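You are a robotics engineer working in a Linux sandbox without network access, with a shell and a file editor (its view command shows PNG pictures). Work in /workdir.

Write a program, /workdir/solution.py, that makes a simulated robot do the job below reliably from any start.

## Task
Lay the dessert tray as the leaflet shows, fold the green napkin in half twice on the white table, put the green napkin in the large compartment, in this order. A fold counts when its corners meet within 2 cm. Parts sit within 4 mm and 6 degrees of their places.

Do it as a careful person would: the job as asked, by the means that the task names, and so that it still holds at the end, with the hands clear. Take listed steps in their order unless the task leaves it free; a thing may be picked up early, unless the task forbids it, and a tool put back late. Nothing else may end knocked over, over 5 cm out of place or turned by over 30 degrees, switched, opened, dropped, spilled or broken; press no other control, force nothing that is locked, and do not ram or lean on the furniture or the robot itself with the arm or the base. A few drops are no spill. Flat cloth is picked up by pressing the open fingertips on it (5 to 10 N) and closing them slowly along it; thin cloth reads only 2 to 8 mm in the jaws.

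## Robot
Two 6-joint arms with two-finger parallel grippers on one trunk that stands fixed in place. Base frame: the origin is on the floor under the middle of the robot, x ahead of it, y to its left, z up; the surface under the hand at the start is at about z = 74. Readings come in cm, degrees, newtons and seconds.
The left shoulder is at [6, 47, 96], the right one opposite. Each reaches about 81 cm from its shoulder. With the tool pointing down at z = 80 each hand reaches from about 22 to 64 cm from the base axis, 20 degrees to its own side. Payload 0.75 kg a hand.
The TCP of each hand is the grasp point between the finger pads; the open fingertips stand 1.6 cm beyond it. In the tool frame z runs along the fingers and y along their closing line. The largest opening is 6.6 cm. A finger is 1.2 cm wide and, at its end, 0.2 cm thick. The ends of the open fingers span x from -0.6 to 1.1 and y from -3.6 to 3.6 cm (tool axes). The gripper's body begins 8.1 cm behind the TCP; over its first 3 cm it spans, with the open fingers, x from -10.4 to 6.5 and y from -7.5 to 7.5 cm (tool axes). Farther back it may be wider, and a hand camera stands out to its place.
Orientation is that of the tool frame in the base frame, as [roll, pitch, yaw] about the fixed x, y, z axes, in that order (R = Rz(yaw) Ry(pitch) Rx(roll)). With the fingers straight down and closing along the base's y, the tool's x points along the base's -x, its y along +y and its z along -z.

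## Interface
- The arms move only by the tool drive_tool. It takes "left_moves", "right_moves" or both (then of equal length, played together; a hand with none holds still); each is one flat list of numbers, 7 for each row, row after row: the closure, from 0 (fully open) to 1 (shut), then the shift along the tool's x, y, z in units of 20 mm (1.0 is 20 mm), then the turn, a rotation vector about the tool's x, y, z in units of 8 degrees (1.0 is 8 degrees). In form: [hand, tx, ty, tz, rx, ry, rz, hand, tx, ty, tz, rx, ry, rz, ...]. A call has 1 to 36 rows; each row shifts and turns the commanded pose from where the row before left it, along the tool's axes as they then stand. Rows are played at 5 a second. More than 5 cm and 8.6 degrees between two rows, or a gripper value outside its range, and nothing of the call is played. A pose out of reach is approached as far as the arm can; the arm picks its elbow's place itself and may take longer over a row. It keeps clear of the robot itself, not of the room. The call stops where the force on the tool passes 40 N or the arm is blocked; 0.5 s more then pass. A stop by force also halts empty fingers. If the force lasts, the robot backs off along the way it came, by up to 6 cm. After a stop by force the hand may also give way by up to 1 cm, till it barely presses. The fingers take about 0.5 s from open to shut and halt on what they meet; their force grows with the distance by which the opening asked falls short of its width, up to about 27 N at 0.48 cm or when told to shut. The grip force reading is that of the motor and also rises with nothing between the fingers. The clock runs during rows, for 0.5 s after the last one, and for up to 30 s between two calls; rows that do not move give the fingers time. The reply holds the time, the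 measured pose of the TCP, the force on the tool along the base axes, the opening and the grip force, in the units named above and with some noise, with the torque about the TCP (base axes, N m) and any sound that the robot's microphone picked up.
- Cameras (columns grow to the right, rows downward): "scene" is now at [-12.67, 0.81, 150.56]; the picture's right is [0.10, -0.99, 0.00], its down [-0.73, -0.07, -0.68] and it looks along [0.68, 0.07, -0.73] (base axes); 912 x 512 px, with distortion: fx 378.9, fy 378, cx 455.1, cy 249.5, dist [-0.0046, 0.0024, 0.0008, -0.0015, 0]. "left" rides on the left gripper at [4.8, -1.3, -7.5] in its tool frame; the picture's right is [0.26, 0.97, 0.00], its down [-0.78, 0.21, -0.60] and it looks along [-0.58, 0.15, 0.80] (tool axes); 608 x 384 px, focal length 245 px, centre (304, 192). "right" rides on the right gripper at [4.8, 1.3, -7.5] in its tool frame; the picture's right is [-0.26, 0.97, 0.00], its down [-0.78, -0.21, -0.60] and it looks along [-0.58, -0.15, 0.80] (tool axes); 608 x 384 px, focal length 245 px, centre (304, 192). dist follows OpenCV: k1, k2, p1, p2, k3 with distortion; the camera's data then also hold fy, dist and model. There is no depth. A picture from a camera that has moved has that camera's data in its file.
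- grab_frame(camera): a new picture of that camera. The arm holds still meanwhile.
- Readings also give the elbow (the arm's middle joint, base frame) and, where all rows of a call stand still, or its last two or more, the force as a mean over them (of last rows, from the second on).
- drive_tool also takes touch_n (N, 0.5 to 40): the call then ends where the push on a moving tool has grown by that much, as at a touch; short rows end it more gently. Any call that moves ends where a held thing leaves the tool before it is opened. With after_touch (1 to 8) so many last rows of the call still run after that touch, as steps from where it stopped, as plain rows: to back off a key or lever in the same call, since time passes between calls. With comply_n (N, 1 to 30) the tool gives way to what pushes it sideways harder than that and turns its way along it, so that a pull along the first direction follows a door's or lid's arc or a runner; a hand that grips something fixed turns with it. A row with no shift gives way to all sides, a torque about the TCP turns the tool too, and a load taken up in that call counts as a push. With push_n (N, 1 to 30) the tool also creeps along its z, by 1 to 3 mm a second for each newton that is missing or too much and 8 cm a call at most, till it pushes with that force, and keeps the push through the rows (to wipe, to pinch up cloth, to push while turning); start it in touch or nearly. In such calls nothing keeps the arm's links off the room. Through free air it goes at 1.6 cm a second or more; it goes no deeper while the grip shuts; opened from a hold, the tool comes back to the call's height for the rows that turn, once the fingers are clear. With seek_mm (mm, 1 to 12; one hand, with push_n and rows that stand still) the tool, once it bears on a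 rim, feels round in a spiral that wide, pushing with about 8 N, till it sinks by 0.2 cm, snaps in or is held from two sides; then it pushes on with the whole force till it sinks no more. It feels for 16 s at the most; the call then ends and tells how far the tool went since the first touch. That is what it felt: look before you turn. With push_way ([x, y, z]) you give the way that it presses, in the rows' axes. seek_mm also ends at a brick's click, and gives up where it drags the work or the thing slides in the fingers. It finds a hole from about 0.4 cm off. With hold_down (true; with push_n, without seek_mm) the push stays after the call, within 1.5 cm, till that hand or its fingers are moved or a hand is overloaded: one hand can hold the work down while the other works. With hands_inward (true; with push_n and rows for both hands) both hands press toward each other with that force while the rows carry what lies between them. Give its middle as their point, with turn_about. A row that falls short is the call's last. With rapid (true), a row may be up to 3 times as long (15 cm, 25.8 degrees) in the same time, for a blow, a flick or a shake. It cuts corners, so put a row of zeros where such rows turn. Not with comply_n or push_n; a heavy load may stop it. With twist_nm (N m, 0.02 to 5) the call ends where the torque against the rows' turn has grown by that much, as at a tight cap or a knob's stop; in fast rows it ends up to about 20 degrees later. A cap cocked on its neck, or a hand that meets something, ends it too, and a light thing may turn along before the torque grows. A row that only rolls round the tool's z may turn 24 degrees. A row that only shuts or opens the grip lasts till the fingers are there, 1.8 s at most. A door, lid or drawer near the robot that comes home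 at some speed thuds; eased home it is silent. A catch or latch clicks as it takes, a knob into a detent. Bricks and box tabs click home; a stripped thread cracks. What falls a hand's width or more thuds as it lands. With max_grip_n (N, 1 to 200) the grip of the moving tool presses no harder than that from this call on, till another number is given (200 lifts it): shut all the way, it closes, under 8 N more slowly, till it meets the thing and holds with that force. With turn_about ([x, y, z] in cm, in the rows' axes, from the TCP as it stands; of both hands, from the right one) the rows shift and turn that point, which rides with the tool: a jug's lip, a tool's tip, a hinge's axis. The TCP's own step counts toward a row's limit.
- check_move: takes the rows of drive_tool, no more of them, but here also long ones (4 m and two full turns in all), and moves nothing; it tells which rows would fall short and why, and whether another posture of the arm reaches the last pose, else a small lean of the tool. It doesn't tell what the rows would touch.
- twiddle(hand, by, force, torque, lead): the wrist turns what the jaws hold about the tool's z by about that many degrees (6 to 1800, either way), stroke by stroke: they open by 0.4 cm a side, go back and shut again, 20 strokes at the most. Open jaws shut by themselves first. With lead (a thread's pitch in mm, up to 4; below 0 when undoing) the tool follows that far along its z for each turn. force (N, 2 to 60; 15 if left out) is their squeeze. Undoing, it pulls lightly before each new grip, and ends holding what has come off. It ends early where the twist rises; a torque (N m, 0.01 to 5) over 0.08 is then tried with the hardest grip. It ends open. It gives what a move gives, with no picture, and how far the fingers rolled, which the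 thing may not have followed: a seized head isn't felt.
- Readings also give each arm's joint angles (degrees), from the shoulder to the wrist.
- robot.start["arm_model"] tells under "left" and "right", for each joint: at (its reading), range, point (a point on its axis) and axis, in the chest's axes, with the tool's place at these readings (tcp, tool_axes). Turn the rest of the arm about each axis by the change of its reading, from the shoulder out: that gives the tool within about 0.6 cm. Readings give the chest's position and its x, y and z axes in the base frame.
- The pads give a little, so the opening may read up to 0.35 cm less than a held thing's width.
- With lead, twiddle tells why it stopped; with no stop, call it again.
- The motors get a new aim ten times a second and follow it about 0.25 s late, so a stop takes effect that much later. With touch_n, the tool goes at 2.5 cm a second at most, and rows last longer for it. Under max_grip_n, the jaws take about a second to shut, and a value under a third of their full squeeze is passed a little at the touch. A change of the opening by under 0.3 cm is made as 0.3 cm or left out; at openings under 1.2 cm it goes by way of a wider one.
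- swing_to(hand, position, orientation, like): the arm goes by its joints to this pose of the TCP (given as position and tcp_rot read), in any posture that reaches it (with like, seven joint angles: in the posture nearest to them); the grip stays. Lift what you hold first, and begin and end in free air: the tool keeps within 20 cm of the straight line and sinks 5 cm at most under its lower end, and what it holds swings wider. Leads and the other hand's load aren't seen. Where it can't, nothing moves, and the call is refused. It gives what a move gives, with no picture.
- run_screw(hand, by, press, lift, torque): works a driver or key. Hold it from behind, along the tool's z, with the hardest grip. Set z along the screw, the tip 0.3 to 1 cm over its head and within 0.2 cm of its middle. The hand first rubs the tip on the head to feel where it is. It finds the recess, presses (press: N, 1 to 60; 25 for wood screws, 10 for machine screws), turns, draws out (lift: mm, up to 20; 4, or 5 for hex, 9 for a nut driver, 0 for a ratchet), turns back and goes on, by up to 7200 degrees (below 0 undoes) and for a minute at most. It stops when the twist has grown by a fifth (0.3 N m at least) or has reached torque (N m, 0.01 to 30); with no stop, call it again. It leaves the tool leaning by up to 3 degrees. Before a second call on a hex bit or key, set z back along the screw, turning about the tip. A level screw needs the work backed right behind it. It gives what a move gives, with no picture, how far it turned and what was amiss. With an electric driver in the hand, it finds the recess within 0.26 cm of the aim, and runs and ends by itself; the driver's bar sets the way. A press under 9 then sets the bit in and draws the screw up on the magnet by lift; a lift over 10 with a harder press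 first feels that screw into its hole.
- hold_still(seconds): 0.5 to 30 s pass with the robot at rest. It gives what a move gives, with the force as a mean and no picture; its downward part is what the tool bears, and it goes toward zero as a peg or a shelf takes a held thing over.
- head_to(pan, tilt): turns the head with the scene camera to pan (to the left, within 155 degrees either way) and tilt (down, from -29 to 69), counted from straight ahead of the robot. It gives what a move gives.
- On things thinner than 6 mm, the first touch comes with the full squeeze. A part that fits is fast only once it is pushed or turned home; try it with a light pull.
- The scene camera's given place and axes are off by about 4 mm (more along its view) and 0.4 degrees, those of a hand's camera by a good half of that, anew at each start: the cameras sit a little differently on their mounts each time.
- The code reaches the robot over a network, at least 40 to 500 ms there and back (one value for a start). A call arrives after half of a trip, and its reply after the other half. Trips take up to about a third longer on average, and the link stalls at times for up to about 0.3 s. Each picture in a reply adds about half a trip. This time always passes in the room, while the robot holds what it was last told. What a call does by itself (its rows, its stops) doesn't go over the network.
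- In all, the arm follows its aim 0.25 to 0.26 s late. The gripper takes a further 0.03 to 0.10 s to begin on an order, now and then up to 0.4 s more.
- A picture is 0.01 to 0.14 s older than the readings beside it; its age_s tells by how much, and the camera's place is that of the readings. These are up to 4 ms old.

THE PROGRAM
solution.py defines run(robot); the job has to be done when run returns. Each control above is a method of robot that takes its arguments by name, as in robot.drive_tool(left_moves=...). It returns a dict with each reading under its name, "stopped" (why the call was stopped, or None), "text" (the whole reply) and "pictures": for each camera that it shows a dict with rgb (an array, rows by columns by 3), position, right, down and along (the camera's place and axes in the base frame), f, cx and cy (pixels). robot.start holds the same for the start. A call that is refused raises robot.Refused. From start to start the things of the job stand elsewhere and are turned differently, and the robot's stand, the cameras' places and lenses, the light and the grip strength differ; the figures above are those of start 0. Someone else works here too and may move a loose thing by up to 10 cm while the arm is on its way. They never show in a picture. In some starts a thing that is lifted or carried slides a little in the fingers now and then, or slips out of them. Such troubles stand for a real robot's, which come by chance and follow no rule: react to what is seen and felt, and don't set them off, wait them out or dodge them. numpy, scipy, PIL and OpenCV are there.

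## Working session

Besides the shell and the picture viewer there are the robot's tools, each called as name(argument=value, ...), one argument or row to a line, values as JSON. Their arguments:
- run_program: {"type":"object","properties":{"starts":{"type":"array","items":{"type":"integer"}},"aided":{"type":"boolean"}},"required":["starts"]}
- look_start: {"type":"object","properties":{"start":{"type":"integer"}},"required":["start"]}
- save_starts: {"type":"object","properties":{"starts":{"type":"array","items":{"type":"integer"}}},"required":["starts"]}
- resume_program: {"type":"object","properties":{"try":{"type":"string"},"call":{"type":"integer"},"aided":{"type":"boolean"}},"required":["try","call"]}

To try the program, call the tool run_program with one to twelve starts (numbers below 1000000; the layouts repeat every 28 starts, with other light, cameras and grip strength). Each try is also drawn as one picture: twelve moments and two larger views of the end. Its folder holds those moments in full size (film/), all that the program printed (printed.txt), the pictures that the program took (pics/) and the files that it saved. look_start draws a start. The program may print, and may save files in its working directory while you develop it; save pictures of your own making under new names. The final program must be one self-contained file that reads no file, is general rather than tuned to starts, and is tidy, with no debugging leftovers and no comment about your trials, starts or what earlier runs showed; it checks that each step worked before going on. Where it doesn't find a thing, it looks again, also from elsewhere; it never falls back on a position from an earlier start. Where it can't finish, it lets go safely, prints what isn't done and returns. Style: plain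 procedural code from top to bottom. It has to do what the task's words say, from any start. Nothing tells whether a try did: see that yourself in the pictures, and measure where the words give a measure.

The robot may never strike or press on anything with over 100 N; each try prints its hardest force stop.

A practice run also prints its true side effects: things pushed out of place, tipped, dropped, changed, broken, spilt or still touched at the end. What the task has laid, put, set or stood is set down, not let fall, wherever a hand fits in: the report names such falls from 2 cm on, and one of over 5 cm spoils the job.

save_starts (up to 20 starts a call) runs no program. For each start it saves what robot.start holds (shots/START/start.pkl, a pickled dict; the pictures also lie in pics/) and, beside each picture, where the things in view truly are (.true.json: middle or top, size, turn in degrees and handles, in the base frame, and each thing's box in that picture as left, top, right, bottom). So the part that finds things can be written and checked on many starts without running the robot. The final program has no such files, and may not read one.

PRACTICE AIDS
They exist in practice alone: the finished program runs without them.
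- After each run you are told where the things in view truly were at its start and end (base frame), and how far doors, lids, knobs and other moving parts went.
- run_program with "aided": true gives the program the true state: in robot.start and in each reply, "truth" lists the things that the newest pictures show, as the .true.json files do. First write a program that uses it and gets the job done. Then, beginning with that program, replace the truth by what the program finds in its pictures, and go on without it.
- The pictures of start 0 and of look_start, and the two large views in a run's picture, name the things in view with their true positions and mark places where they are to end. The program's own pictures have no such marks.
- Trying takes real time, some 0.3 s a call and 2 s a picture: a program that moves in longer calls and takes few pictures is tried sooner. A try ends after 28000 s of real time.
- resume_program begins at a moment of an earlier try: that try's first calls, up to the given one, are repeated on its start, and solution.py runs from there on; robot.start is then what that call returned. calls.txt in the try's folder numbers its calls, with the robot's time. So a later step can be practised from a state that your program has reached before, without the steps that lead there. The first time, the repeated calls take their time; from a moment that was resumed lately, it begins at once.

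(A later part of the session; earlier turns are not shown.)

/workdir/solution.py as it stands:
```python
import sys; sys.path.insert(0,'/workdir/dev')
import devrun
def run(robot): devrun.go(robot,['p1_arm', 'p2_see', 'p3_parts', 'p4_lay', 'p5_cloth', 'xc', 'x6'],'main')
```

```bash
cd /workdir/dev; ls -la; wc -l p*.py x6.py xc.py; cat p1_arm.py
```

```text
total 16208
drwxr-xr-x 5 agent agent    4096 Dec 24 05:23 .
drwxr-xr-x 7 agent agent    4096 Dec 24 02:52 ..
drwxr-xr-x 2 agent agent    4096 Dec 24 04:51 __pycache__
-rw-r--r-- 1 agent agent 3282877 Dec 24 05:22 a.png
-rw-r--r-- 1 agent agent 1640056 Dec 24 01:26 b.png
-rw-r--r-- 1 agent agent  652618 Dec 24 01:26 c.png
drwxr-xr-x 2 agent agent    4096 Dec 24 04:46 cal
-rw-r--r-- 1 agent agent   47173 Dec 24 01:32 cal.pkl
-rw-r--r-- 1 agent agent    6688 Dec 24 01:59 cal6.pkl
-rw-r--r-- 1 agent agent 1676230 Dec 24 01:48 cal7.pkl
drwxr-xr-x 2 agent agent    4096 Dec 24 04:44 ck
-rw-r--r-- 1 agent agent    1332 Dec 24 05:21 cv.py
-rw-r--r-- 1 agent agent    2010 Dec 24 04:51 devrun.py
-rw-r--r-- 1 agent agent     869 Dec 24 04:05 e.py
-rw-r--r-- 1 agent agent    1016 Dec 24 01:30 fit0.py
-rw-r--r-- 1 agent agent    5272 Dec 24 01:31 fit1.py
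-rw-r--r-- 1 agent agent    1495 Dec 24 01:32 fit2.py
-rw-r--r-- 1 agent agent     630 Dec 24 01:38 fit3.py
-rw-r--r-- 1 agent agent    1498 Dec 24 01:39 fit4.py
-rw-r--r-- 1 agent agent    1510 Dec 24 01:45 fit5.py
-rw-r--r-- 1 agent agent    1495 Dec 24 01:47 fit6.py
-rw-r--r-- 1 agent agent     788 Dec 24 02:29 fr.py
-rw-r--r-- 1 agent agent     652 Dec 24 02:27 lg.py
-rw-r--r-- 1 agent agent    3070 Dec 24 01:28 lib0.py
-rw-r--r-- 1 agent agent 2142613 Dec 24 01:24 m0.png
-rw-r--r-- 1 agent agent 2258915 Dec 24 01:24 m1.png
-rw-r--r-- 1 agent agent 2261973 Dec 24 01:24 m2.png
-rw-r--r-- 1 agent agent 2269990 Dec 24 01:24 m3.png
-rw-r--r-- 1 agent agent    1603 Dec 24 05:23 mock.py
-rw-r--r-- 1 agent agent     320 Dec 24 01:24 mont.py
-rw-r--r-- 1 agent agent     512 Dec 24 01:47 off.py
-rw-r--r-- 1 agent agent   10218 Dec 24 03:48 p1_arm.py
-rw-r--r-- 1 agent agent   12680 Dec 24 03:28 p2_see.py
-rw-r--r-- 1 agent agent   18245 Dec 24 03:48 p3_parts.py
-rw-r--r-- 1 agent agent   26290 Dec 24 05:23 p4_lay.py
-rw-r--r-- 1 agent agent   10885 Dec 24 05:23 p5_cloth.py
-rw-r--r-- 1 agent agent     284 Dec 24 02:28 rep.py
-rwxr-xr-x 1 agent agent     343 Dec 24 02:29 res.sh
-rw-r--r-- 1 agent agent    1110 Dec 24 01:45 sr.py
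-rw-r--r-- 1 agent agent     800 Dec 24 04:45 sv.py
-rw-r--r-- 1 agent agent    1683 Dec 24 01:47 t1.py
-rw-r--r-- 1 agent agent    1086 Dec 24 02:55 t10.py
-rw-r--r-- 1 agent agent    1056 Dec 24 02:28 t11.py
-rw-r--r-- 1 agent agent     593 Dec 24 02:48 t12.py
-rw-r--r-- 1 agent agent    1168 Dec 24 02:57 t13.py
-rw-r--r-- 1 agent agent    1117 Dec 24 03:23 t14.py
-rw-r--r-- 1 agent agent    1401 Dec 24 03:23 t15.py
-rw-r--r-- 1 agent agent     519 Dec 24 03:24 t16.py
-rw-r--r-- 1 agent agent    1076 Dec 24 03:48 t17.py
-rw-r--r-- 1 agent agent    1145 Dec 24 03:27 t18.py
-rw-r--r-- 1 agent agent    1153 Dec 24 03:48 t19.py
-rw-r--r-- 1 agent agent    1645 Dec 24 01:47 t2.py
-rw-r--r-- 1 agent agent    1682 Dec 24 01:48 t3.py
-rw-r--r-- 1 agent agent    1151 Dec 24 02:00 t4.py
-rw-r--r-- 1 agent agent     651 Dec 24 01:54 t5.py
-rw-r--r-- 1 agent agent    1088 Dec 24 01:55 t6.py
-rw-r--r-- 1 agent agent    1408 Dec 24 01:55 t7.py
-rw-r--r-- 1 agent agent     766 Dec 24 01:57 t8.py
-rw-r--r-- 1 agent agent     450 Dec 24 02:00 t9.py
-rw-r--r-- 1 agent agent     246 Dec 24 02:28 tr.py
-rw-r--r-- 1 agent agent     879 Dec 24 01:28 truth.py
-rw-r--r-- 1 agent agent     862 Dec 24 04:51 use.py
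-rw-r--r-- 1 agent agent     590 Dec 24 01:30 util.py
-rw-r--r-- 1 agent agent     886 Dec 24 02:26 v.py
-rw-r--r-- 1 agent agent    2603 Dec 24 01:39 x1.py
-rw-r--r-- 1 agent agent     753 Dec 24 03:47 x2.py
-rw-r--r-- 1 agent agent     783 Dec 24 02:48 x3.py
-rw-r--r-- 1 agent agent    3943 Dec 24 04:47 x4.py
-rw-r--r-- 1 agent agent    2546 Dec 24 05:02 x5.py
-rw-r--r-- 1 agent agent    3064 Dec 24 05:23 x6.py
-rw-r--r-- 1 agent agent    2502 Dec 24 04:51 xc.py
-rw-r--r-- 1 agent agent     716 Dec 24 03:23 zj.py
-rw-r--r-- 1 agent agent     697 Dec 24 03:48 zm.py
  253 p1_arm.py
  263 p2_see.py
  338 p3_parts.py
  546 p4_lay.py
  218 p5_cloth.py
   47 x6.py
   38 xc.py
 1703 total
"""Lay the dessert tray, fold the napkin in half twice and put it in the large compartment.

Lengths are in cm and angles in degrees; places are in the base frame unless said otherwise.
"""
import itertools

import cv2
import numpy as np
from scipy import ndimage
from scipy.optimize import least_squares
from scipy.spatial.transform import Rotation

TABLE = 74.0                                    # height of the table top
TIP = 1.6                                       # fingertips beyond the TCP
OPENING = 6.6
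SIDE = {"left": 1, "right": -1}
UP = np.array([0.0, 0.0, 1.0])
FLANGE = np.array([[0.0, 0, 1], [0, 1, 0], [-1, 0, 0]])     # tool axes in the last link
# Usual size of an arm's errors: joint offsets, camera shift and turn, base shift and tilt, link lengths.
ARM_ERRORS = np.array([0.8, 0.3, 0.3, 3, 1.5, 3] + [0.2] * 3 + [0.25] * 3 + [0.4, 0.4, 0.2, 0.35, 0.35, 0.15, 0.15])
NO_ERROR = np.zeros(19)

S = {}                                          # all that is known about the robot and the room


# ---------------------------------------------------------------- geometry

def rot_x(a):
    c, s = np.cos(np.radians(a)), np.sin(np.radians(a))
    return np.array([[1, 0, 0], [0, c, -s], [0, s, c]])


def rot_y(a):
    c, s = np.cos(np.radians(a)), np.sin(np.radians(a))
    return np.array([[c, 0, s], [0, 1, 0], [-s, 0, c]])


def rot_z(a):
    c, s = np.cos(np.radians(a)), np.sin(np.radians(a))
    return np.array([[c, -s, 0], [s, c, 0], [0, 0, 1]])


def rot_vec(v):
    return cv2.Rodrigues(np.radians(np.asarray(v, float)))[0]


def turn_of(R):
    return Rotation.from_matrix(R).as_rotvec(degrees=True)


def norm(v):
    return np.linalg.norm(v, axis=-1)


def unit(v):
    return v / np.maximum(norm(v), 1e-9)[..., None]


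def wrap(a, period=360):
    return (a + period / 2) % period - period / 2


def heading(v):
    return np.degrees(np.arctan2(v[1], v[0]))


def at(place, z):
    return np.array([place[0], place[1], z], float)


# ---------------------------------------------------------------- the arms

def shoulder(hand):
    return np.array([6.0, 47.0 * SIDE[hand], 96.0])


def bearing(hand, place):
    return heading(at(place, 0) - shoulder(hand))


def tool_axes(yaw, lean=0.0, toward=None):
    """Fingers down and camera facing yaw; then the fingers swing by lean, by default toward yaw."""
    toward = yaw if toward is None else toward
    return rot_z(toward) @ rot_y(-lean) @ rot_z(yaw - toward) @ np.diag([-1.0, 1, -1])


def forward(hand, q, error=NO_ERROR):
    """The tool's pose at these joint angles, on an arm that is built with these errors."""
    q = q + error[:6]
    upper = rot_x(error[15]) @ rot_y(error[16]) @ rot_z(q[0]) @ rot_y(q[1])
    fore = upper @ rot_y(q[2] - 90)
    R = fore @ rot_x(q[3]) @ rot_y(q[4]) @ rot_x(q[5]) @ FLANGE
    wrist = shoulder(hand) + error[12:15] + upper @ [6, 0, 30 + error[17]] + (30 + error[18]) * fore[:, 0]
    return wrist + 20 * R[:, 2], R


def inverse(hand, p, R):
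    """Joint angles for a pose; beyond the reach, those of the stretched arm."""
    wrist = p - 20 * R[:, 2] - shoulder(hand)
    upper, crank = np.hypot(30, 6), np.degrees(np.arctan2(6, 30))
    d = np.clip(norm(wrist), 5, upper + 29.999)
    rise = np.degrees(np.arcsin(wrist[2] / norm(wrist)))
    a = np.degrees(np.arccos((upper ** 2 + d * d - 900) / (2 * upper * d)))
    b = np.degrees(np.arccos((900 + d * d - upper ** 2) / (60 * d)))
    M = (rot_z(heading(wrist)) @ rot_y(b - rise)).T @ R @ FLANGE.T
    last = np.degrees([np.arctan2(M[1, 0], -M[2, 0]), np.arccos(np.clip(M[0, 0], -1, 1)),
                       np.arctan2(M[0, 1], M[0, 2])])
    return np.array([heading(wrist), 90 - rise - a - crank, a + b + crank, *last])


def ease(hand, p, R):
    """Degrees left to the nearest joint limit or stretched posture; below 0 the pose is unusable."""
    q = inverse(hand, p, R)
    return min(67.5 - q[1], q[1] + 70, q[2] - 44, 165 - q[2], 120 - abs(q[3]),
               q[4] - 10, 120 - q[4], 168 - abs(q[5]))


def read_joints(hand):
    R = Rotation.from_euler("xyz", S["reply"][hand + "_tcp_rot"], degrees=True).as_matrix()
    return inverse(hand, np.array(S["reply"][hand + "_position"], float), R)


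def tcp(hand):
    """The true pose of the tool: the readings, corrected by the errors that the calibration found."""
    return forward(hand, read_joints(hand), S["error"][hand])


def joints_for(hand, p, R):
    """What the joints read when the tool truly has this pose."""
    plain = inverse(hand, p, R)
    q = plain - S["error"][hand][:6]
    return q + plain - inverse(hand, *forward(hand, q, S["error"][hand]))


def width(hand):
    return S["reply"][hand + "_gripper_width"]


def drive(rows, **options):
    """Play rows for one or both hands; returns why the robot stopped, or None."""
    for first in range(0, len(next(iter(rows.values()))), 36):
        moves = {hand + "_moves": [float(v) for row in rows[hand][first:first + 36] for v in row]
                 for hand in rows}
        S["reply"] = S["robot"].drive_tool(**moves, **options)
        if S["reply"]["stopped"]:
            for hand in rows:
                S["lead"][hand] = np.zeros(6)
            return S["reply"]["stopped"]
    return None


def command_for(q, lead):
    """The command under which the soft joints rest at q, each having last moved in the sense of lead."""
    fore = np.sin(np.radians(q[1] + q[2]))
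    load = 0.37 * np.sin(np.radians(q[1] + 11)) + 0.36 * fore
    friction = np.array([0.13, 0.52 + 0.9 * load, 0.35, 0.12, 0.15, 0.18])
    return q + lead * friction - np.array([0, 1.9 * load, 0.4 * fore, 0, 0, 0])


def follow(paths, rest=0, spread=1, **options):
    """Take each hand through its list of poses, with at least spread rows from one to the next."""
    commands = {}
    for hand, poses in paths.items():
        q, lead = read_joints(hand), S["lead"][hand]
        commands[hand] = [command_for(q, lead)]
        for p, R in poses:
            goal = joints_for(hand, p, R)
            moving = abs(goal - q) > [0.05, 0.07, 0.08, 0.15, 0.15, 0.3]
            lead, q = np.where(moving, np.sign(goal - q), lead), np.where(moving, goal, q)
            commands[hand].append(command_for(q, lead))
        S["lead"][hand] = lead
    rows = {hand: [] for hand in paths}
    for k in range(len(next(iter(paths.values())))):
        for pieces in itertools.count(spread):
            new = {}
            for hand in paths:
                poses = [forward(hand, q) for q in np.linspace(*commands[hand][k:k + 2], pieces + 1)]
                new[hand] = [np.r_[S["closure"][hand], R0.T @ (p1 - p0) / 2, turn_of(R0.T @ R1) / 8]
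                             for (p0, R0), (p1, R1) in zip(poses, poses[1:])]
            if all(norm(row[1:4]) < 2.45 and norm(row[4:]) < 1.06 for hand in new for row in new[hand]):
                break
        for hand in paths:
            rows[hand] += new[hand]
    for hand in paths:
        rows[hand] += [[S["closure"][hand], 0, 0, 0, 0, 0, 0]] * rest
    return drive(rows, **options)


def move(goals, step=3.0, rest=0, **options):
    """Take each hand along straight lines through its waypoints, in step with the other hand."""
    paths = {hand: [tcp(hand)] for hand in goals}
    for k in range(len(next(iter(goals.values())))):
        legs = {hand: (goals[hand][k][0] - paths[hand][-1][0],
                       turn_of(paths[hand][-1][1].T @ goals[hand][k][1])) for hand in goals}
        n = int(np.ceil(max(max(norm(shift) / step, norm(turn) / 7.5, 0.5) for shift, turn in legs.values())))
        for hand, (shift, turn) in legs.items():
            p, R = paths[hand][-1]
            paths[hand] += [(p + shift * i / n, R @ rot_vec(turn * i / n)) for i in range(1, n + 1)]
    return follow({hand: path[1:] for hand, path in paths.items()}, rest, **options)


def settle(hand, goal, axis=None, point=(0, 0, 0), within=0.06, press=0.65):
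    """Creep a point of the tool forward along the axis onto the goal, or till it bears on something.

    Sideways it is steered by the wrist alone, whose joints stick the least. Returns how far it stays short.
    """
    asked, first = 0.0, None
    for _ in range(16):
        p, R = tcp(hand)
        ahead = R[:, 2] if axis is None else axis
        x, y, short = np.linalg.solve(np.column_stack([R[:, 0], R[:, 1], ahead]), goal - p - R @ point)
        first = short if first is None else first
        strain, aside = asked - (first - short), np.hypot(x, y)
        if strain > (press if short > 0.22 else 0.3) or short < 0.08 and aside < within:
            break
        step = np.clip(short, 0, 0.3) * (aside < max(2 * within, 0.3 * short))
        x, y = np.array([x, y]) * min(0.85, 0.4 / max(aside, 0.1))
        asked += step
        if drive({hand: [np.r_[S["closure"][hand], (step * ahead @ R + [x, y, 0]) / 2, np.degrees([-y, x, 0]) / 160]]}):
            return short
    if strain > 0.25:
        drive({hand: [np.r_[S["closure"][hand], (0.15 - strain) * ahead @ R / 2, 0, 0, 0]]})
    return short


def way(hand, p, R, count=4):
    """Waypoints to a pose, along which the wrist rolls the way round that its joint allows."""
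    p0, R0 = tcp(hand)
    roll0, roll1 = inverse(hand, p0, R0)[5], inverse(hand, p, R)[5]
    swing = turn_of((R0 @ rot_z(-roll0)).T @ R @ rot_z(-roll1))
    return [(p0 + t * (p - p0), R0 @ rot_z(-roll0) @ rot_vec(t * swing) @ rot_z(roll0 + t * (roll1 - roll0)))
            for t in np.arange(1, count + 1) / count]


def set_jaws(hands, opening, steps=1, **options):
    rows = {}
    for hand in hands:
        closures = np.linspace(S["closure"][hand], np.clip(1 - opening / OPENING, 0, 1), steps + 1)[1:]
        rows[hand] = [[c, 0, 0, 0, 0, 0, 0] for c in closures]
        S["closure"][hand] = closures[-1]
    return drive(rows, **options)


def park(*hands):
    """Lift the hands and take them to their own sides, out of the scene camera's view of the work."""
    goals = {}
    for hand in hands:
        p, R = tcp(hand)
        home = np.array([27.0, 67.0 * SIDE[hand], 100.0])
        if norm(p - home) > 3:
            goals[hand] = [(at(q, max(q[2], 95.0)), Q) for q, Q in [(p, R)] + way(hand, home, tool_axes(0))]
    if goals:
        move(goals, step=4.0)
```

```bash
cd /workdir/dev; cat p5_cloth.py; cat x6.py; cat xc.py; cat use.py
```

```text
# ---------------------------------------------------------------- seeing the napkin

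SIZE = 30.0                                     # of the napkin
TIPS = np.array([0.38, 0.0, TIP])               # the middle of the fingertips (tool frame)
PINCH = 5.4                                     # opening from which cloth is pinched up
MARGIN = 1.0                                    # of cloth round each fingertip
PRESS = 0.25                                    # aiming so far under the table presses with 5 to 10 N


def cloth_map(pic, z=TABLE + 0.2):
    """The cells of the table that the napkin covers in this picture."""
    green = from_above(pic, pic["green"] * (pic["fingers"] == 0), z) > 0.12
    labels, count = ndimage.label(cv2.morphologyEx(np.uint8(green), cv2.MORPH_CLOSE, disc(0.75)))
    return ndimage.binary_fill_holes(labels == 1 + np.bincount(labels.ravel(), minlength=2)[1:].argmax())


def outline(cloth):
    """Points round the cloth, a cell apart."""
    rings = cv2.findContours(np.uint8(cloth), cv2.RETR_EXTERNAL, cv2.CHAIN_APPROX_NONE)[0]
    ring = MAP_ORIGIN + CELL * max(rings, key=len)[:, 0, ::-1]
    ring = ndimage.gaussian_filter1d(ring, 1.2, axis=0, mode="wrap")
    length = np.cumsum(norm(ring - np.roll(ring, 1, 0)))
    return np.stack([np.interp(np.arange(0, length[-1], CELL), length, c, period=length[-1]) for c in ring.T], 1)


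def cross(a, b):
    return a[..., 0] * b[..., 1] - a[..., 1] * b[..., 0]


def corners_of(ring):
    """The outline's corners: place, way inward, and how far each is from being sharp and square."""
    soft = ndimage.uniform_filter1d(ring, 5, axis=0, mode="wrap")
    a, b = np.roll(soft, 5, 0), np.roll(soft, -5, 0)
    u, v = unit(np.roll(soft, 14, 0) - a), unit(np.roll(soft, -14, 0) - b)
    angle = np.degrees(np.arctan2(cross(u, v), np.sum(u * v, 1))) * np.sign(-cross(ring, np.roll(ring, -1, 0)).sum()) % 360
    bend = norm(np.roll(ring, 10, 0) + np.roll(ring, -10, 0) - 2 * ring) * (angle < 150)
    found = []
    for k in np.flatnonzero((bend == ndimage.maximum_filter1d(bend, 17, mode="wrap")) & (bend > 1.5)):
        place = a[k] + u[k] * np.clip(cross(b[k] - a[k], v[k]) / cross(u[k], v[k]), -2, 0)
        found.append({"place": place, "inward": unit(u[k] + v[k]), "angle": angle[k], "index": k,
                      "blunt": norm(ring - place).min()})
    return found


def square(corner):
    return abs(corner["angle"] - 90) < 20 and corner["blunt"] < 0.9


def strays(ring, a, b):
    """How far the outline is, at the most, from the line between two places."""
    return max(norm(ring - point).min() for point in np.linspace(a, b, 24)[1:-1])


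def free_edges(ring):
    """The pairs of the napkin's own corners between which a whole edge lies straight, the right hand's first."""
    edges = []
    for a, b in itertools.permutations([corner for corner in corners_of(ring) if square(corner)], 2):
        run = b["place"] - a["place"]
        if (abs(norm(run) - SIZE + 1) < 2 and strays(ring, a["place"], b["place"]) < 2
                and abs(wrap(heading(run) - heading(a["inward"]) - 45)) < 20
                and abs(wrap(heading(run) - heading(b["inward"]) - 135)) < 20):
            edges.append({"right": a, "left": b})
    return sorted(edges, key=lambda edge: edge["right"]["place"][1] - edge["left"]["place"][1])


# ---------------------------------------------------------------- handling cloth

def fingertips(hand):
    p, R = tcp(hand)
    return p + R @ TIPS


def holds_cloth(*hands):
    return all(S["closure"][hand] == 1 and width(hand) > 0.05 for hand in hands)


def hand_pose(hand, place, yaw, level_tips=False, opening=0.0):
    """The cost and the pose of the most upright hand whose fingertips are at that place."""
    options = []
    for lean in (0, 10, -10, 20, -20, 30, -30, 40, 48, 56):
        R = tool_axes(yaw, lean, None if level_tips else bearing(hand, place))
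        p = place - R @ TIPS + 0.47 * abs(R[2, 0]) * UP
        body, spare = p + hand_points(opening)[12:] @ R.T, ease(hand, p, R)
        blocked = spare < 0 or (body[:, 2] < on_map(S["relief"], body)).any()
        options.append(((lean / 30) ** 2 + 4 * np.exp(-spare / 10) + 1000 * blocked, (p, R)))
    return min(options, key=lambda option: option[0])


def plan_pinch(hand, cloth, corner, turns=(0, 15, -15, 30, -30, 45, -45, 180, 150, -150)):
    """The cost, spot and yaw of the pinch nearest to a corner that has both fingertips well on the cloth."""
    depth = CELL * ndimage.distance_transform_edt(cloth)
    spots = MAP_XY[(norm(MAP_XY - corner["place"]) < 9) & (depth > MARGIN)]
    plans = [(1000, None, None)]
    for turn in turns:
        yaw = heading(corner["inward"]) + turn
        tip = PINCH / 2 * rot_z(yaw)[:2, 1]
        good = spots[np.minimum(on_map(depth, spots + tip), on_map(depth, spots - tip)) > MARGIN]
        if len(good):
            spot = good[norm(good - corner["place"]).argmin()]
            cost = hand_pose(hand, at(spot, TABLE), yaw, True, OPENING)[0]
            plans.append((cost + norm(spot - corner["place"]) / 2 + min(abs(turn) / 45, 2), spot, yaw))
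    return min(plans, key=lambda plan: plan[0])


def pinch(hand, spot, yaw, corner=None):
    """Press the open fingertips on the cloth and close them along it; tells whether it is held."""
    p, R = hand_pose(hand, at(spot, TABLE), yaw, True, OPENING)[1]
    S["closure"][hand] = 0.0
    travel({hand: within_reach(hand, p + 7 * UP - 2 * R[:, 2], R)}, alone=False)
    L.tag='above';pic=look(hand);L.tag=''
    S["closure"][hand] = 1 - PINCH / OPENING
    move({hand: [(p + 0.8 * UP, R)]}, step=1.5, rest=1)
    f0=S['reply'][hand+'_force'][2]
    move({hand: [(p - PRESS * UP, R)]}, step=0.5, rest=1)
    f1=S['reply'][hand+'_force'][2]
    L.tag='pressed';pic=look(hand);L.tag=''
    if set_jaws([hand], 0, 4):
        set_jaws([hand], 0)
    S["pinched"][hand] = fingertips(hand)
    move({hand: [(tcp(hand)[0] + (2 + PRESS) * UP, R)]}, step=1.0, rest=1)
    note("PINCH", hand, "yaw", yaw, "lean", np.degrees(np.arcsin(-R[2, 0])), "f", f1 - f0, S["pinched"][hand] - at(spot, TABLE), "w", width(hand))
    return holds_cloth(hand)


def take_corner(hand, cloth, corner, **choice):
    cost, spot, yaw = plan_pinch(hand, cloth, corner, **choice)
    if cost >= 1000:
        return False
    S["twist"][hand] = wrap(yaw - heading(corner["inward"]))
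    return pinch(hand, spot, yaw, corner)


def let_go(*hands):
    set_jaws(hands, PINCH, 3)
    move({hand: [(tcp(hand)[0] + 5 * UP - 2 * tcp(hand)[1][:, 2], tcp(hand)[1])] for hand in hands}, step=1.5)


def guide(stops, step=2.0, rest=1):
    """Take the fingertips through places; each stop gives a hand's place and yaw. Tells whether the cloth is kept."""
    routes = {hand: [hand_pose(hand, *stop[hand])[1] for stop in stops] for hand in stops[0]}
    move({hand: way(hand, *route[0]) + route[1:] for hand, route in routes.items()}, step, rest)
    return holds_cloth(*routes)


def find_lane():
    """The y at which the right hand can work on the napkin clear of the tray."""
    S["relief"] = cv2.dilate(relief(without=NAPKIN), disc(1.5))
    rows = (MAP_XY[:, 0, 0] > S["edge"] + 2) & (MAP_XY[:, 0, 0] < S["edge"] + 30)
    taken = (S["relief"][rows] > TABLE).any(0) & (MAP_XY[0, :, 1] < 0)
    return max(MAP_XY[0, taken, 1].max(initial=-99) + 6.5, -10.0)


def trail():
    """Let the napkin hang from the left hand, then draw it out along the table, so that a corner trails."""
    start, out = np.array([S["edge"] + 7, S["lane"] + 2]), rot_z(68)[:2, 0]
    yaw = -100 + S["twist"]["left"]
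    return (guide([{"left": (at(fingertips("left"), TABLE + 16), heading(-tcp("left")[1][:, 0]))}], 3.5, 0)
            and guide([{"left": (at(start + 6 * out, TABLE + 42), yaw)}], 3.5, 3)
            and guide([{"left": (at(start + far * out, TABLE + z), yaw)} for far, z in ((0, 39), (17, 22), (35, 3), (38, 1))], 2.5))


def abreast(x, z, span):
    """A stop with both hands side by side, x beyond the table's edge and z above it."""
    return {hand: (np.array([S["edge"] + x, S["lane"] + span * (hand == "left"), TABLE + z]),
                   -45 * SIDE[hand] + S["twist"][hand]) for hand in SIDE}


def hang_and_lay(span, ending):
    """Lift the napkin with both hands, hold it taut and lay it down away from the robot."""
    lifted = {hand: (at(fingertips(hand), TABLE + 16), heading(-tcp(hand)[1][:, 0])) for hand in SIDE}
    ok = guide([lifted], 3.0, 0) and guide([abreast(8, 31, span)], 3.0, 3)
    snapshot('hang')
    return ok and guide([abreast(x, z, span) for x, z in [(2, 30), (2, 26)] + ending])


def spread_out():
    """Open the napkin till one whole edge lies free toward the robot; returns its map and that edge."""
    newest = None
    for _ in range(16):
        held = [hand for hand in SIDE if holds_cloth(hand)]
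        park(*[hand for hand in SIDE if hand not in held])
        L.tag='state';cloth = cloth_map(look("scene"));L.tag=''
        ring = outline(cloth)
        corners = [corner for corner in corners_of(ring)
                   if all(norm(corner["place"] - fingertips(hand)[:2]) > 12 for hand in held)]
        edges = [edge for edge in free_edges(ring) if all(plan_pinch(hand, cloth, edge[hand])[0] < 1000 for hand in SIDE)]
        note("STATE", held, len(edges), L.truth[NAPKIN]['lies_open'], [(c['place'].round().tolist(), int(c['angle'])) for c in corners])
        if edges:
            if not held:
                return cloth, edges[0]
            let_go(*held)
        elif not held:
            tips = corners + [{"place": p, "inward": unit(ring.mean(0) - p)} for p in ring[::20]]
            tip = min(tips, key=lambda tip: plan_pinch("left", cloth, tip)[0] - norm(tip["place"] - ring.mean(0)))
            if take_corner("left", cloth, tip):
                trail()
            newest = "left"
        else:
            newest = newest if len(held) == 2 else held[0]
            hand, anchor = "left" if newest == "right" else "right", fingertips(newest)[:2]

            def cost(corner):
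                far = norm(corner["place"] - anchor)
                fit = abs(far - 27) / 2 + strays(ring, corner["place"], (corner["place"] + anchor) / 2) if len(held) == 2 else -far / 2
                return fit + abs(corner["angle"] - 90) / 10 + 2 * corner["blunt"] + plan_pinch(hand, cloth, corner)[0] / 2

            corner = min(corners, key=cost, default=None)
            if corner is None or cost(corner) > 100:
                let_go(*held)
                continue
            if hand in held:
                let_go(hand)
            if take_corner(hand, cloth, corner):
                newest = hand
                span = norm(fingertips("left") - fingertips("right"))
                span = span + 3 if len(held) == 1 else span - 1
                hang_and_lay(span, [(14, 16), (26, 5), (27, 1.5)])
    raise Unfinished("the napkin could not be spread out")
def rect(cloth):
    m,s,a=cv2.minAreaRect(MAP_XY[cloth].astype(np.float32));k=round(a/90);return np.array(m),np.array(s[::-1] if k%2 else s),a-90*k
def gaps(tag):
    park(*SIDE);C=snapshot(tag);note('GAPS',tag,np.array([norm(C[i]-C[j]) for i,j in((0,1),(1,2),(2,3),(3,0),(0,2),(1,3))]).round(1));ck(tag)
def main(robot):
    quick_start(robot);S.update(pinched={},twist={});S['lane']=max(find_lane(),-5);note('lane',S['lane'])
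    V=VARIANT[START]
    for attempt in range(3):
        cloth,edge=spread_out();ck('spread')
        ey=unit(edge['left']['place']-edge['right']['place']);ex=np.array([ey[1],-ey[0]]);F=np.column_stack([ex,ey])
        if V[0] in 'bc':
            for h in SIDE: edge[h]['inward']=unit(ex-SIDE[h]*ey)
            ok=all(take_corner(h,cloth,edge[h],turns=[45*SIDE[h]*(V[0]=='b')]) for h in ('right','left'))
        else:
            S['twist']={h:-45*SIDE[h] for h in SIDE}
            ok=all(pinch(h,edge[h]['place']+14.8*ex-SIDE[h]*1.8*ey,heading(-SIDE[h]*ey)) for h in ('right','left'))
        if ok: break
        let_go(*SIDE)
    off={h:(S['pinched'][h][:2]-edge[h]['place'])@F for h in SIDE};span=norm(S['pinched']['left']-S['pinched']['right']);note('off',off,span)
    if V[0] in 'bc':
        span-=3.5 if V[0]=='b' else 1.5
        hang_and_lay(span,[(14,16),(25,7)])
        L.tag='laid';ring=outline(cloth_map(look('scene')));L.tag=''
        cs=corners_of(ring);near={h:min(cs,key=lambda c:c['place']@[1,-SIDE[h]])['place'] for h in SIDE};note('near',near)
        ey=unit(near['left']-near['right']);ex=np.array([ey[1],-ey[0]]);F=np.column_stack([ex,ey]);mid=(near['left']+near['right'])/2
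        def stop(x,z,sp): return {h:(at(mid+F@[off[h][0]+x,SIDE[h]*sp/2],TABLE+z),heading(ex)-45*SIDE[h]+S['twist'][h]) for h in SIDE}
        guide([stop(12,10,span),stop(5,6,span),stop(0,2,span)],1.5);guide([stop(0,0.3,span)],.5)
        snapshot('down','scene','left','right');let_go(*SIDE)
    else:
        lifted = {hand: (at(fingertips(hand), TABLE + 18), heading(-tcp(hand)[1][:, 0])) for hand in SIDE}
        guide([lifted],2.5,0);guide([abreast(4,19,span+.5)],2,4);snapshot('hang')
        guide([abreast(x,z,span+.5) for x,z in((4,14),(12,7),(19,1.5),(20,.8))],1.5)
        snapshot('down','scene','left','right');let_go(*SIDE)
    gaps('fold1')
    m,s,a=rect(cloth_map(look('scene')));note('rect',m,s,a);F=rot_z(a)[:2,:2]
    def stop(x,y,z,yaw): return {'left':(at(m+F@[x,y],TABLE+z),a+yaw)}
    if V[1]=='A':
        y=s[1]/2-2
        pinch('left',m+F@[-1,y],a-90);snapshot('lift','scene','left')
        guide([stop(-1,y*.6,7,-90),stop(-1,0,11,-90)],1.5);snapshot('lift')
        guide([stop(-1,-y*.6,7,-90),stop(-1,-y,1.5,-90)],1.5)
    else:
        pinch('left',m+F@[-1,0],a);snapshot('lift','scene','left')
        guide([stop(-1,0,17,0)],1.5,3);snapshot('lift')
        guide([stop(-1,-12,17,0),stop(-1,-12,14,0),stop(-1,-4,7,0),stop(-1,3,2,0),stop(-1,4,1.2,0)],1.5)
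    snapshot('down2','scene','left');let_go('left');gaps('fold2')
VARIANT={2:'bA',3:'cA',10:'mA',12:'bB',19:'cB',23:'mB',27:'mA',13:'cA'}
import pickle,glob,os,time
START=int(os.getcwd().split('start')[-1].split('_')[0]) if 'start' in os.getcwd() else 0
def restore(robot):
    f=f"/workdir/dev/ck/{START}_{robot.start['t']:.1f}.pkl"
    if os.path.exists(f): st=pickle.load(open(f,'rb'))
    else:
        fs=glob.glob(f"/workdir/dev/ck/{START}_*.pkl");f=min(fs,key=lambda f:abs(float(f.split('_')[-1][:-4])-robot.start['t']));print('nearest',f,robot.start['t']);st=pickle.load(open(f,'rb'))
    S.update(st);S.update(robot=robot,reply=robot.start)
def ck(tag):
    r=S['robot'].hold_still(seconds=0.5);S['reply']=r
    pickle.dump({a:b for a,b in S.items() if a not in('robot','reply')},open(f"/workdir/dev/ck/{START}_{r['t']:.1f}.pkl",'wb'));note('CHECKPOINT',tag,r['t'])
def snapshot(tag,*cams):
    L.tag=tag
    for c in cams or ['scene']: S['robot'].grab_frame(camera=c)
    L.tag='';t=L.truth[NAPKIN];note(tag,'open',t['lies_open'],'top',t['top_z'],np.array(t['own_corners']).round(1).tolist(),'w',width('left'),width('right'),'real',round(time.time()-L.t0))
    return np.array(t['own_corners'])
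def quick_start(robot):
    begin(robot);S.update(pickle.load(open(f'/workdir/dev/cal/{START}.pkl','rb')))
    overview();T=L.truth;S['tray']=np.r_[T[TRAY]['centre'][:2],T[TRAY]['yaw']]
    for k,n in enumerate([GLASS,JUG,LID,CHERRY,MACARON,SPOON]):
        t=T[n];part=PARTS[n]
        if t['centre'][1]<(-14 if k<2 else -9): continue
        pose=standing(at(t['centre'],TABLE),t['yaw']);o=[]
        for hand in SIDE:
            for lean in(0,20,40,55,-20,-40):
                for turn in ((0,180) if n==SPOON else range(0,360,20)):
                    p,R=grasp_pose(n,pose,lean,turn);e=ease(hand,p,R);o.append((abs(lean)/20+4*np.exp(-e/10)+1000*(e<0),hand,p,R))
        c,hand,p,R=min(o,key=lambda c:c[0])
        park(*[h for h in SIDE if h!=hand])
        g=from_tray([(-7,0.5,-7,7.4,7.4,0)[k],(-8.5,-8.5,-15,-15,-8.5,-15)[k],0.8]) if hand=='right' else np.array([62-5*k,82,74.3])
        g=g+(p[2]-TABLE)*UP;Q=rot_z(bearing(hand,g)-bearing(hand,p))@R
        S['closure'][hand]=0.0
        move({hand:[(at(tcp(hand)[0],max(88,tcp(hand)[0][2])),tcp(hand)[1])]+[within_reach(hand,at(q,max(88,q[2])),Z) for q,Z in way(hand,p-7*R[:,2],R)]+[(p,R)]},step=4.5)
        grip(hand,20)
        move({hand:[within_reach(hand,at(p,88),R),within_reach(hand,at(g,88),Q),within_reach(hand,g,Q)]},step=4.5)
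        set_jaws([hand],OPENING)
    set_jaws(list(SIDE),OPENING,max_grip_n=200)
    note('cleared',S['reply']['t'],time.time()-L.t0)
"""use.py x4 [main]: write the dev stub and check for undefined names"""
import sys,glob,dis,builtins,types,os,devrun
parts=[os.path.basename(f)[:-3] for f in sorted(glob.glob('/workdir/dev/p[0-9]*.py'))]+['xc']+sys.argv[1].split(',')
g=devrun.load(*parts)
def walk(c):
    for i in dis.get_instructions(c):
        if i.opname in('LOAD_GLOBAL','LOAD_NAME') and i.argval not in g and not hasattr(builtins,i.argval) and i.argval!='L': print('UNDEFINED',i.argval,c.co_name)
    for k in c.co_consts:
        if isinstance(k,types.CodeType): walk(k)
for v in g.values():
    if isinstance(v,types.FunctionType) and v.__globals__ is g: walk(v.__code__)
open('/workdir/solution.py','w').write(f"import sys; sys.path.insert(0,'/workdir/dev')\nimport devrun\ndef run(robot): devrun.go(robot,{parts},'{sys.argv[2] if len(sys.argv)>2 else 'main'}')\n");print('ok',parts)
```

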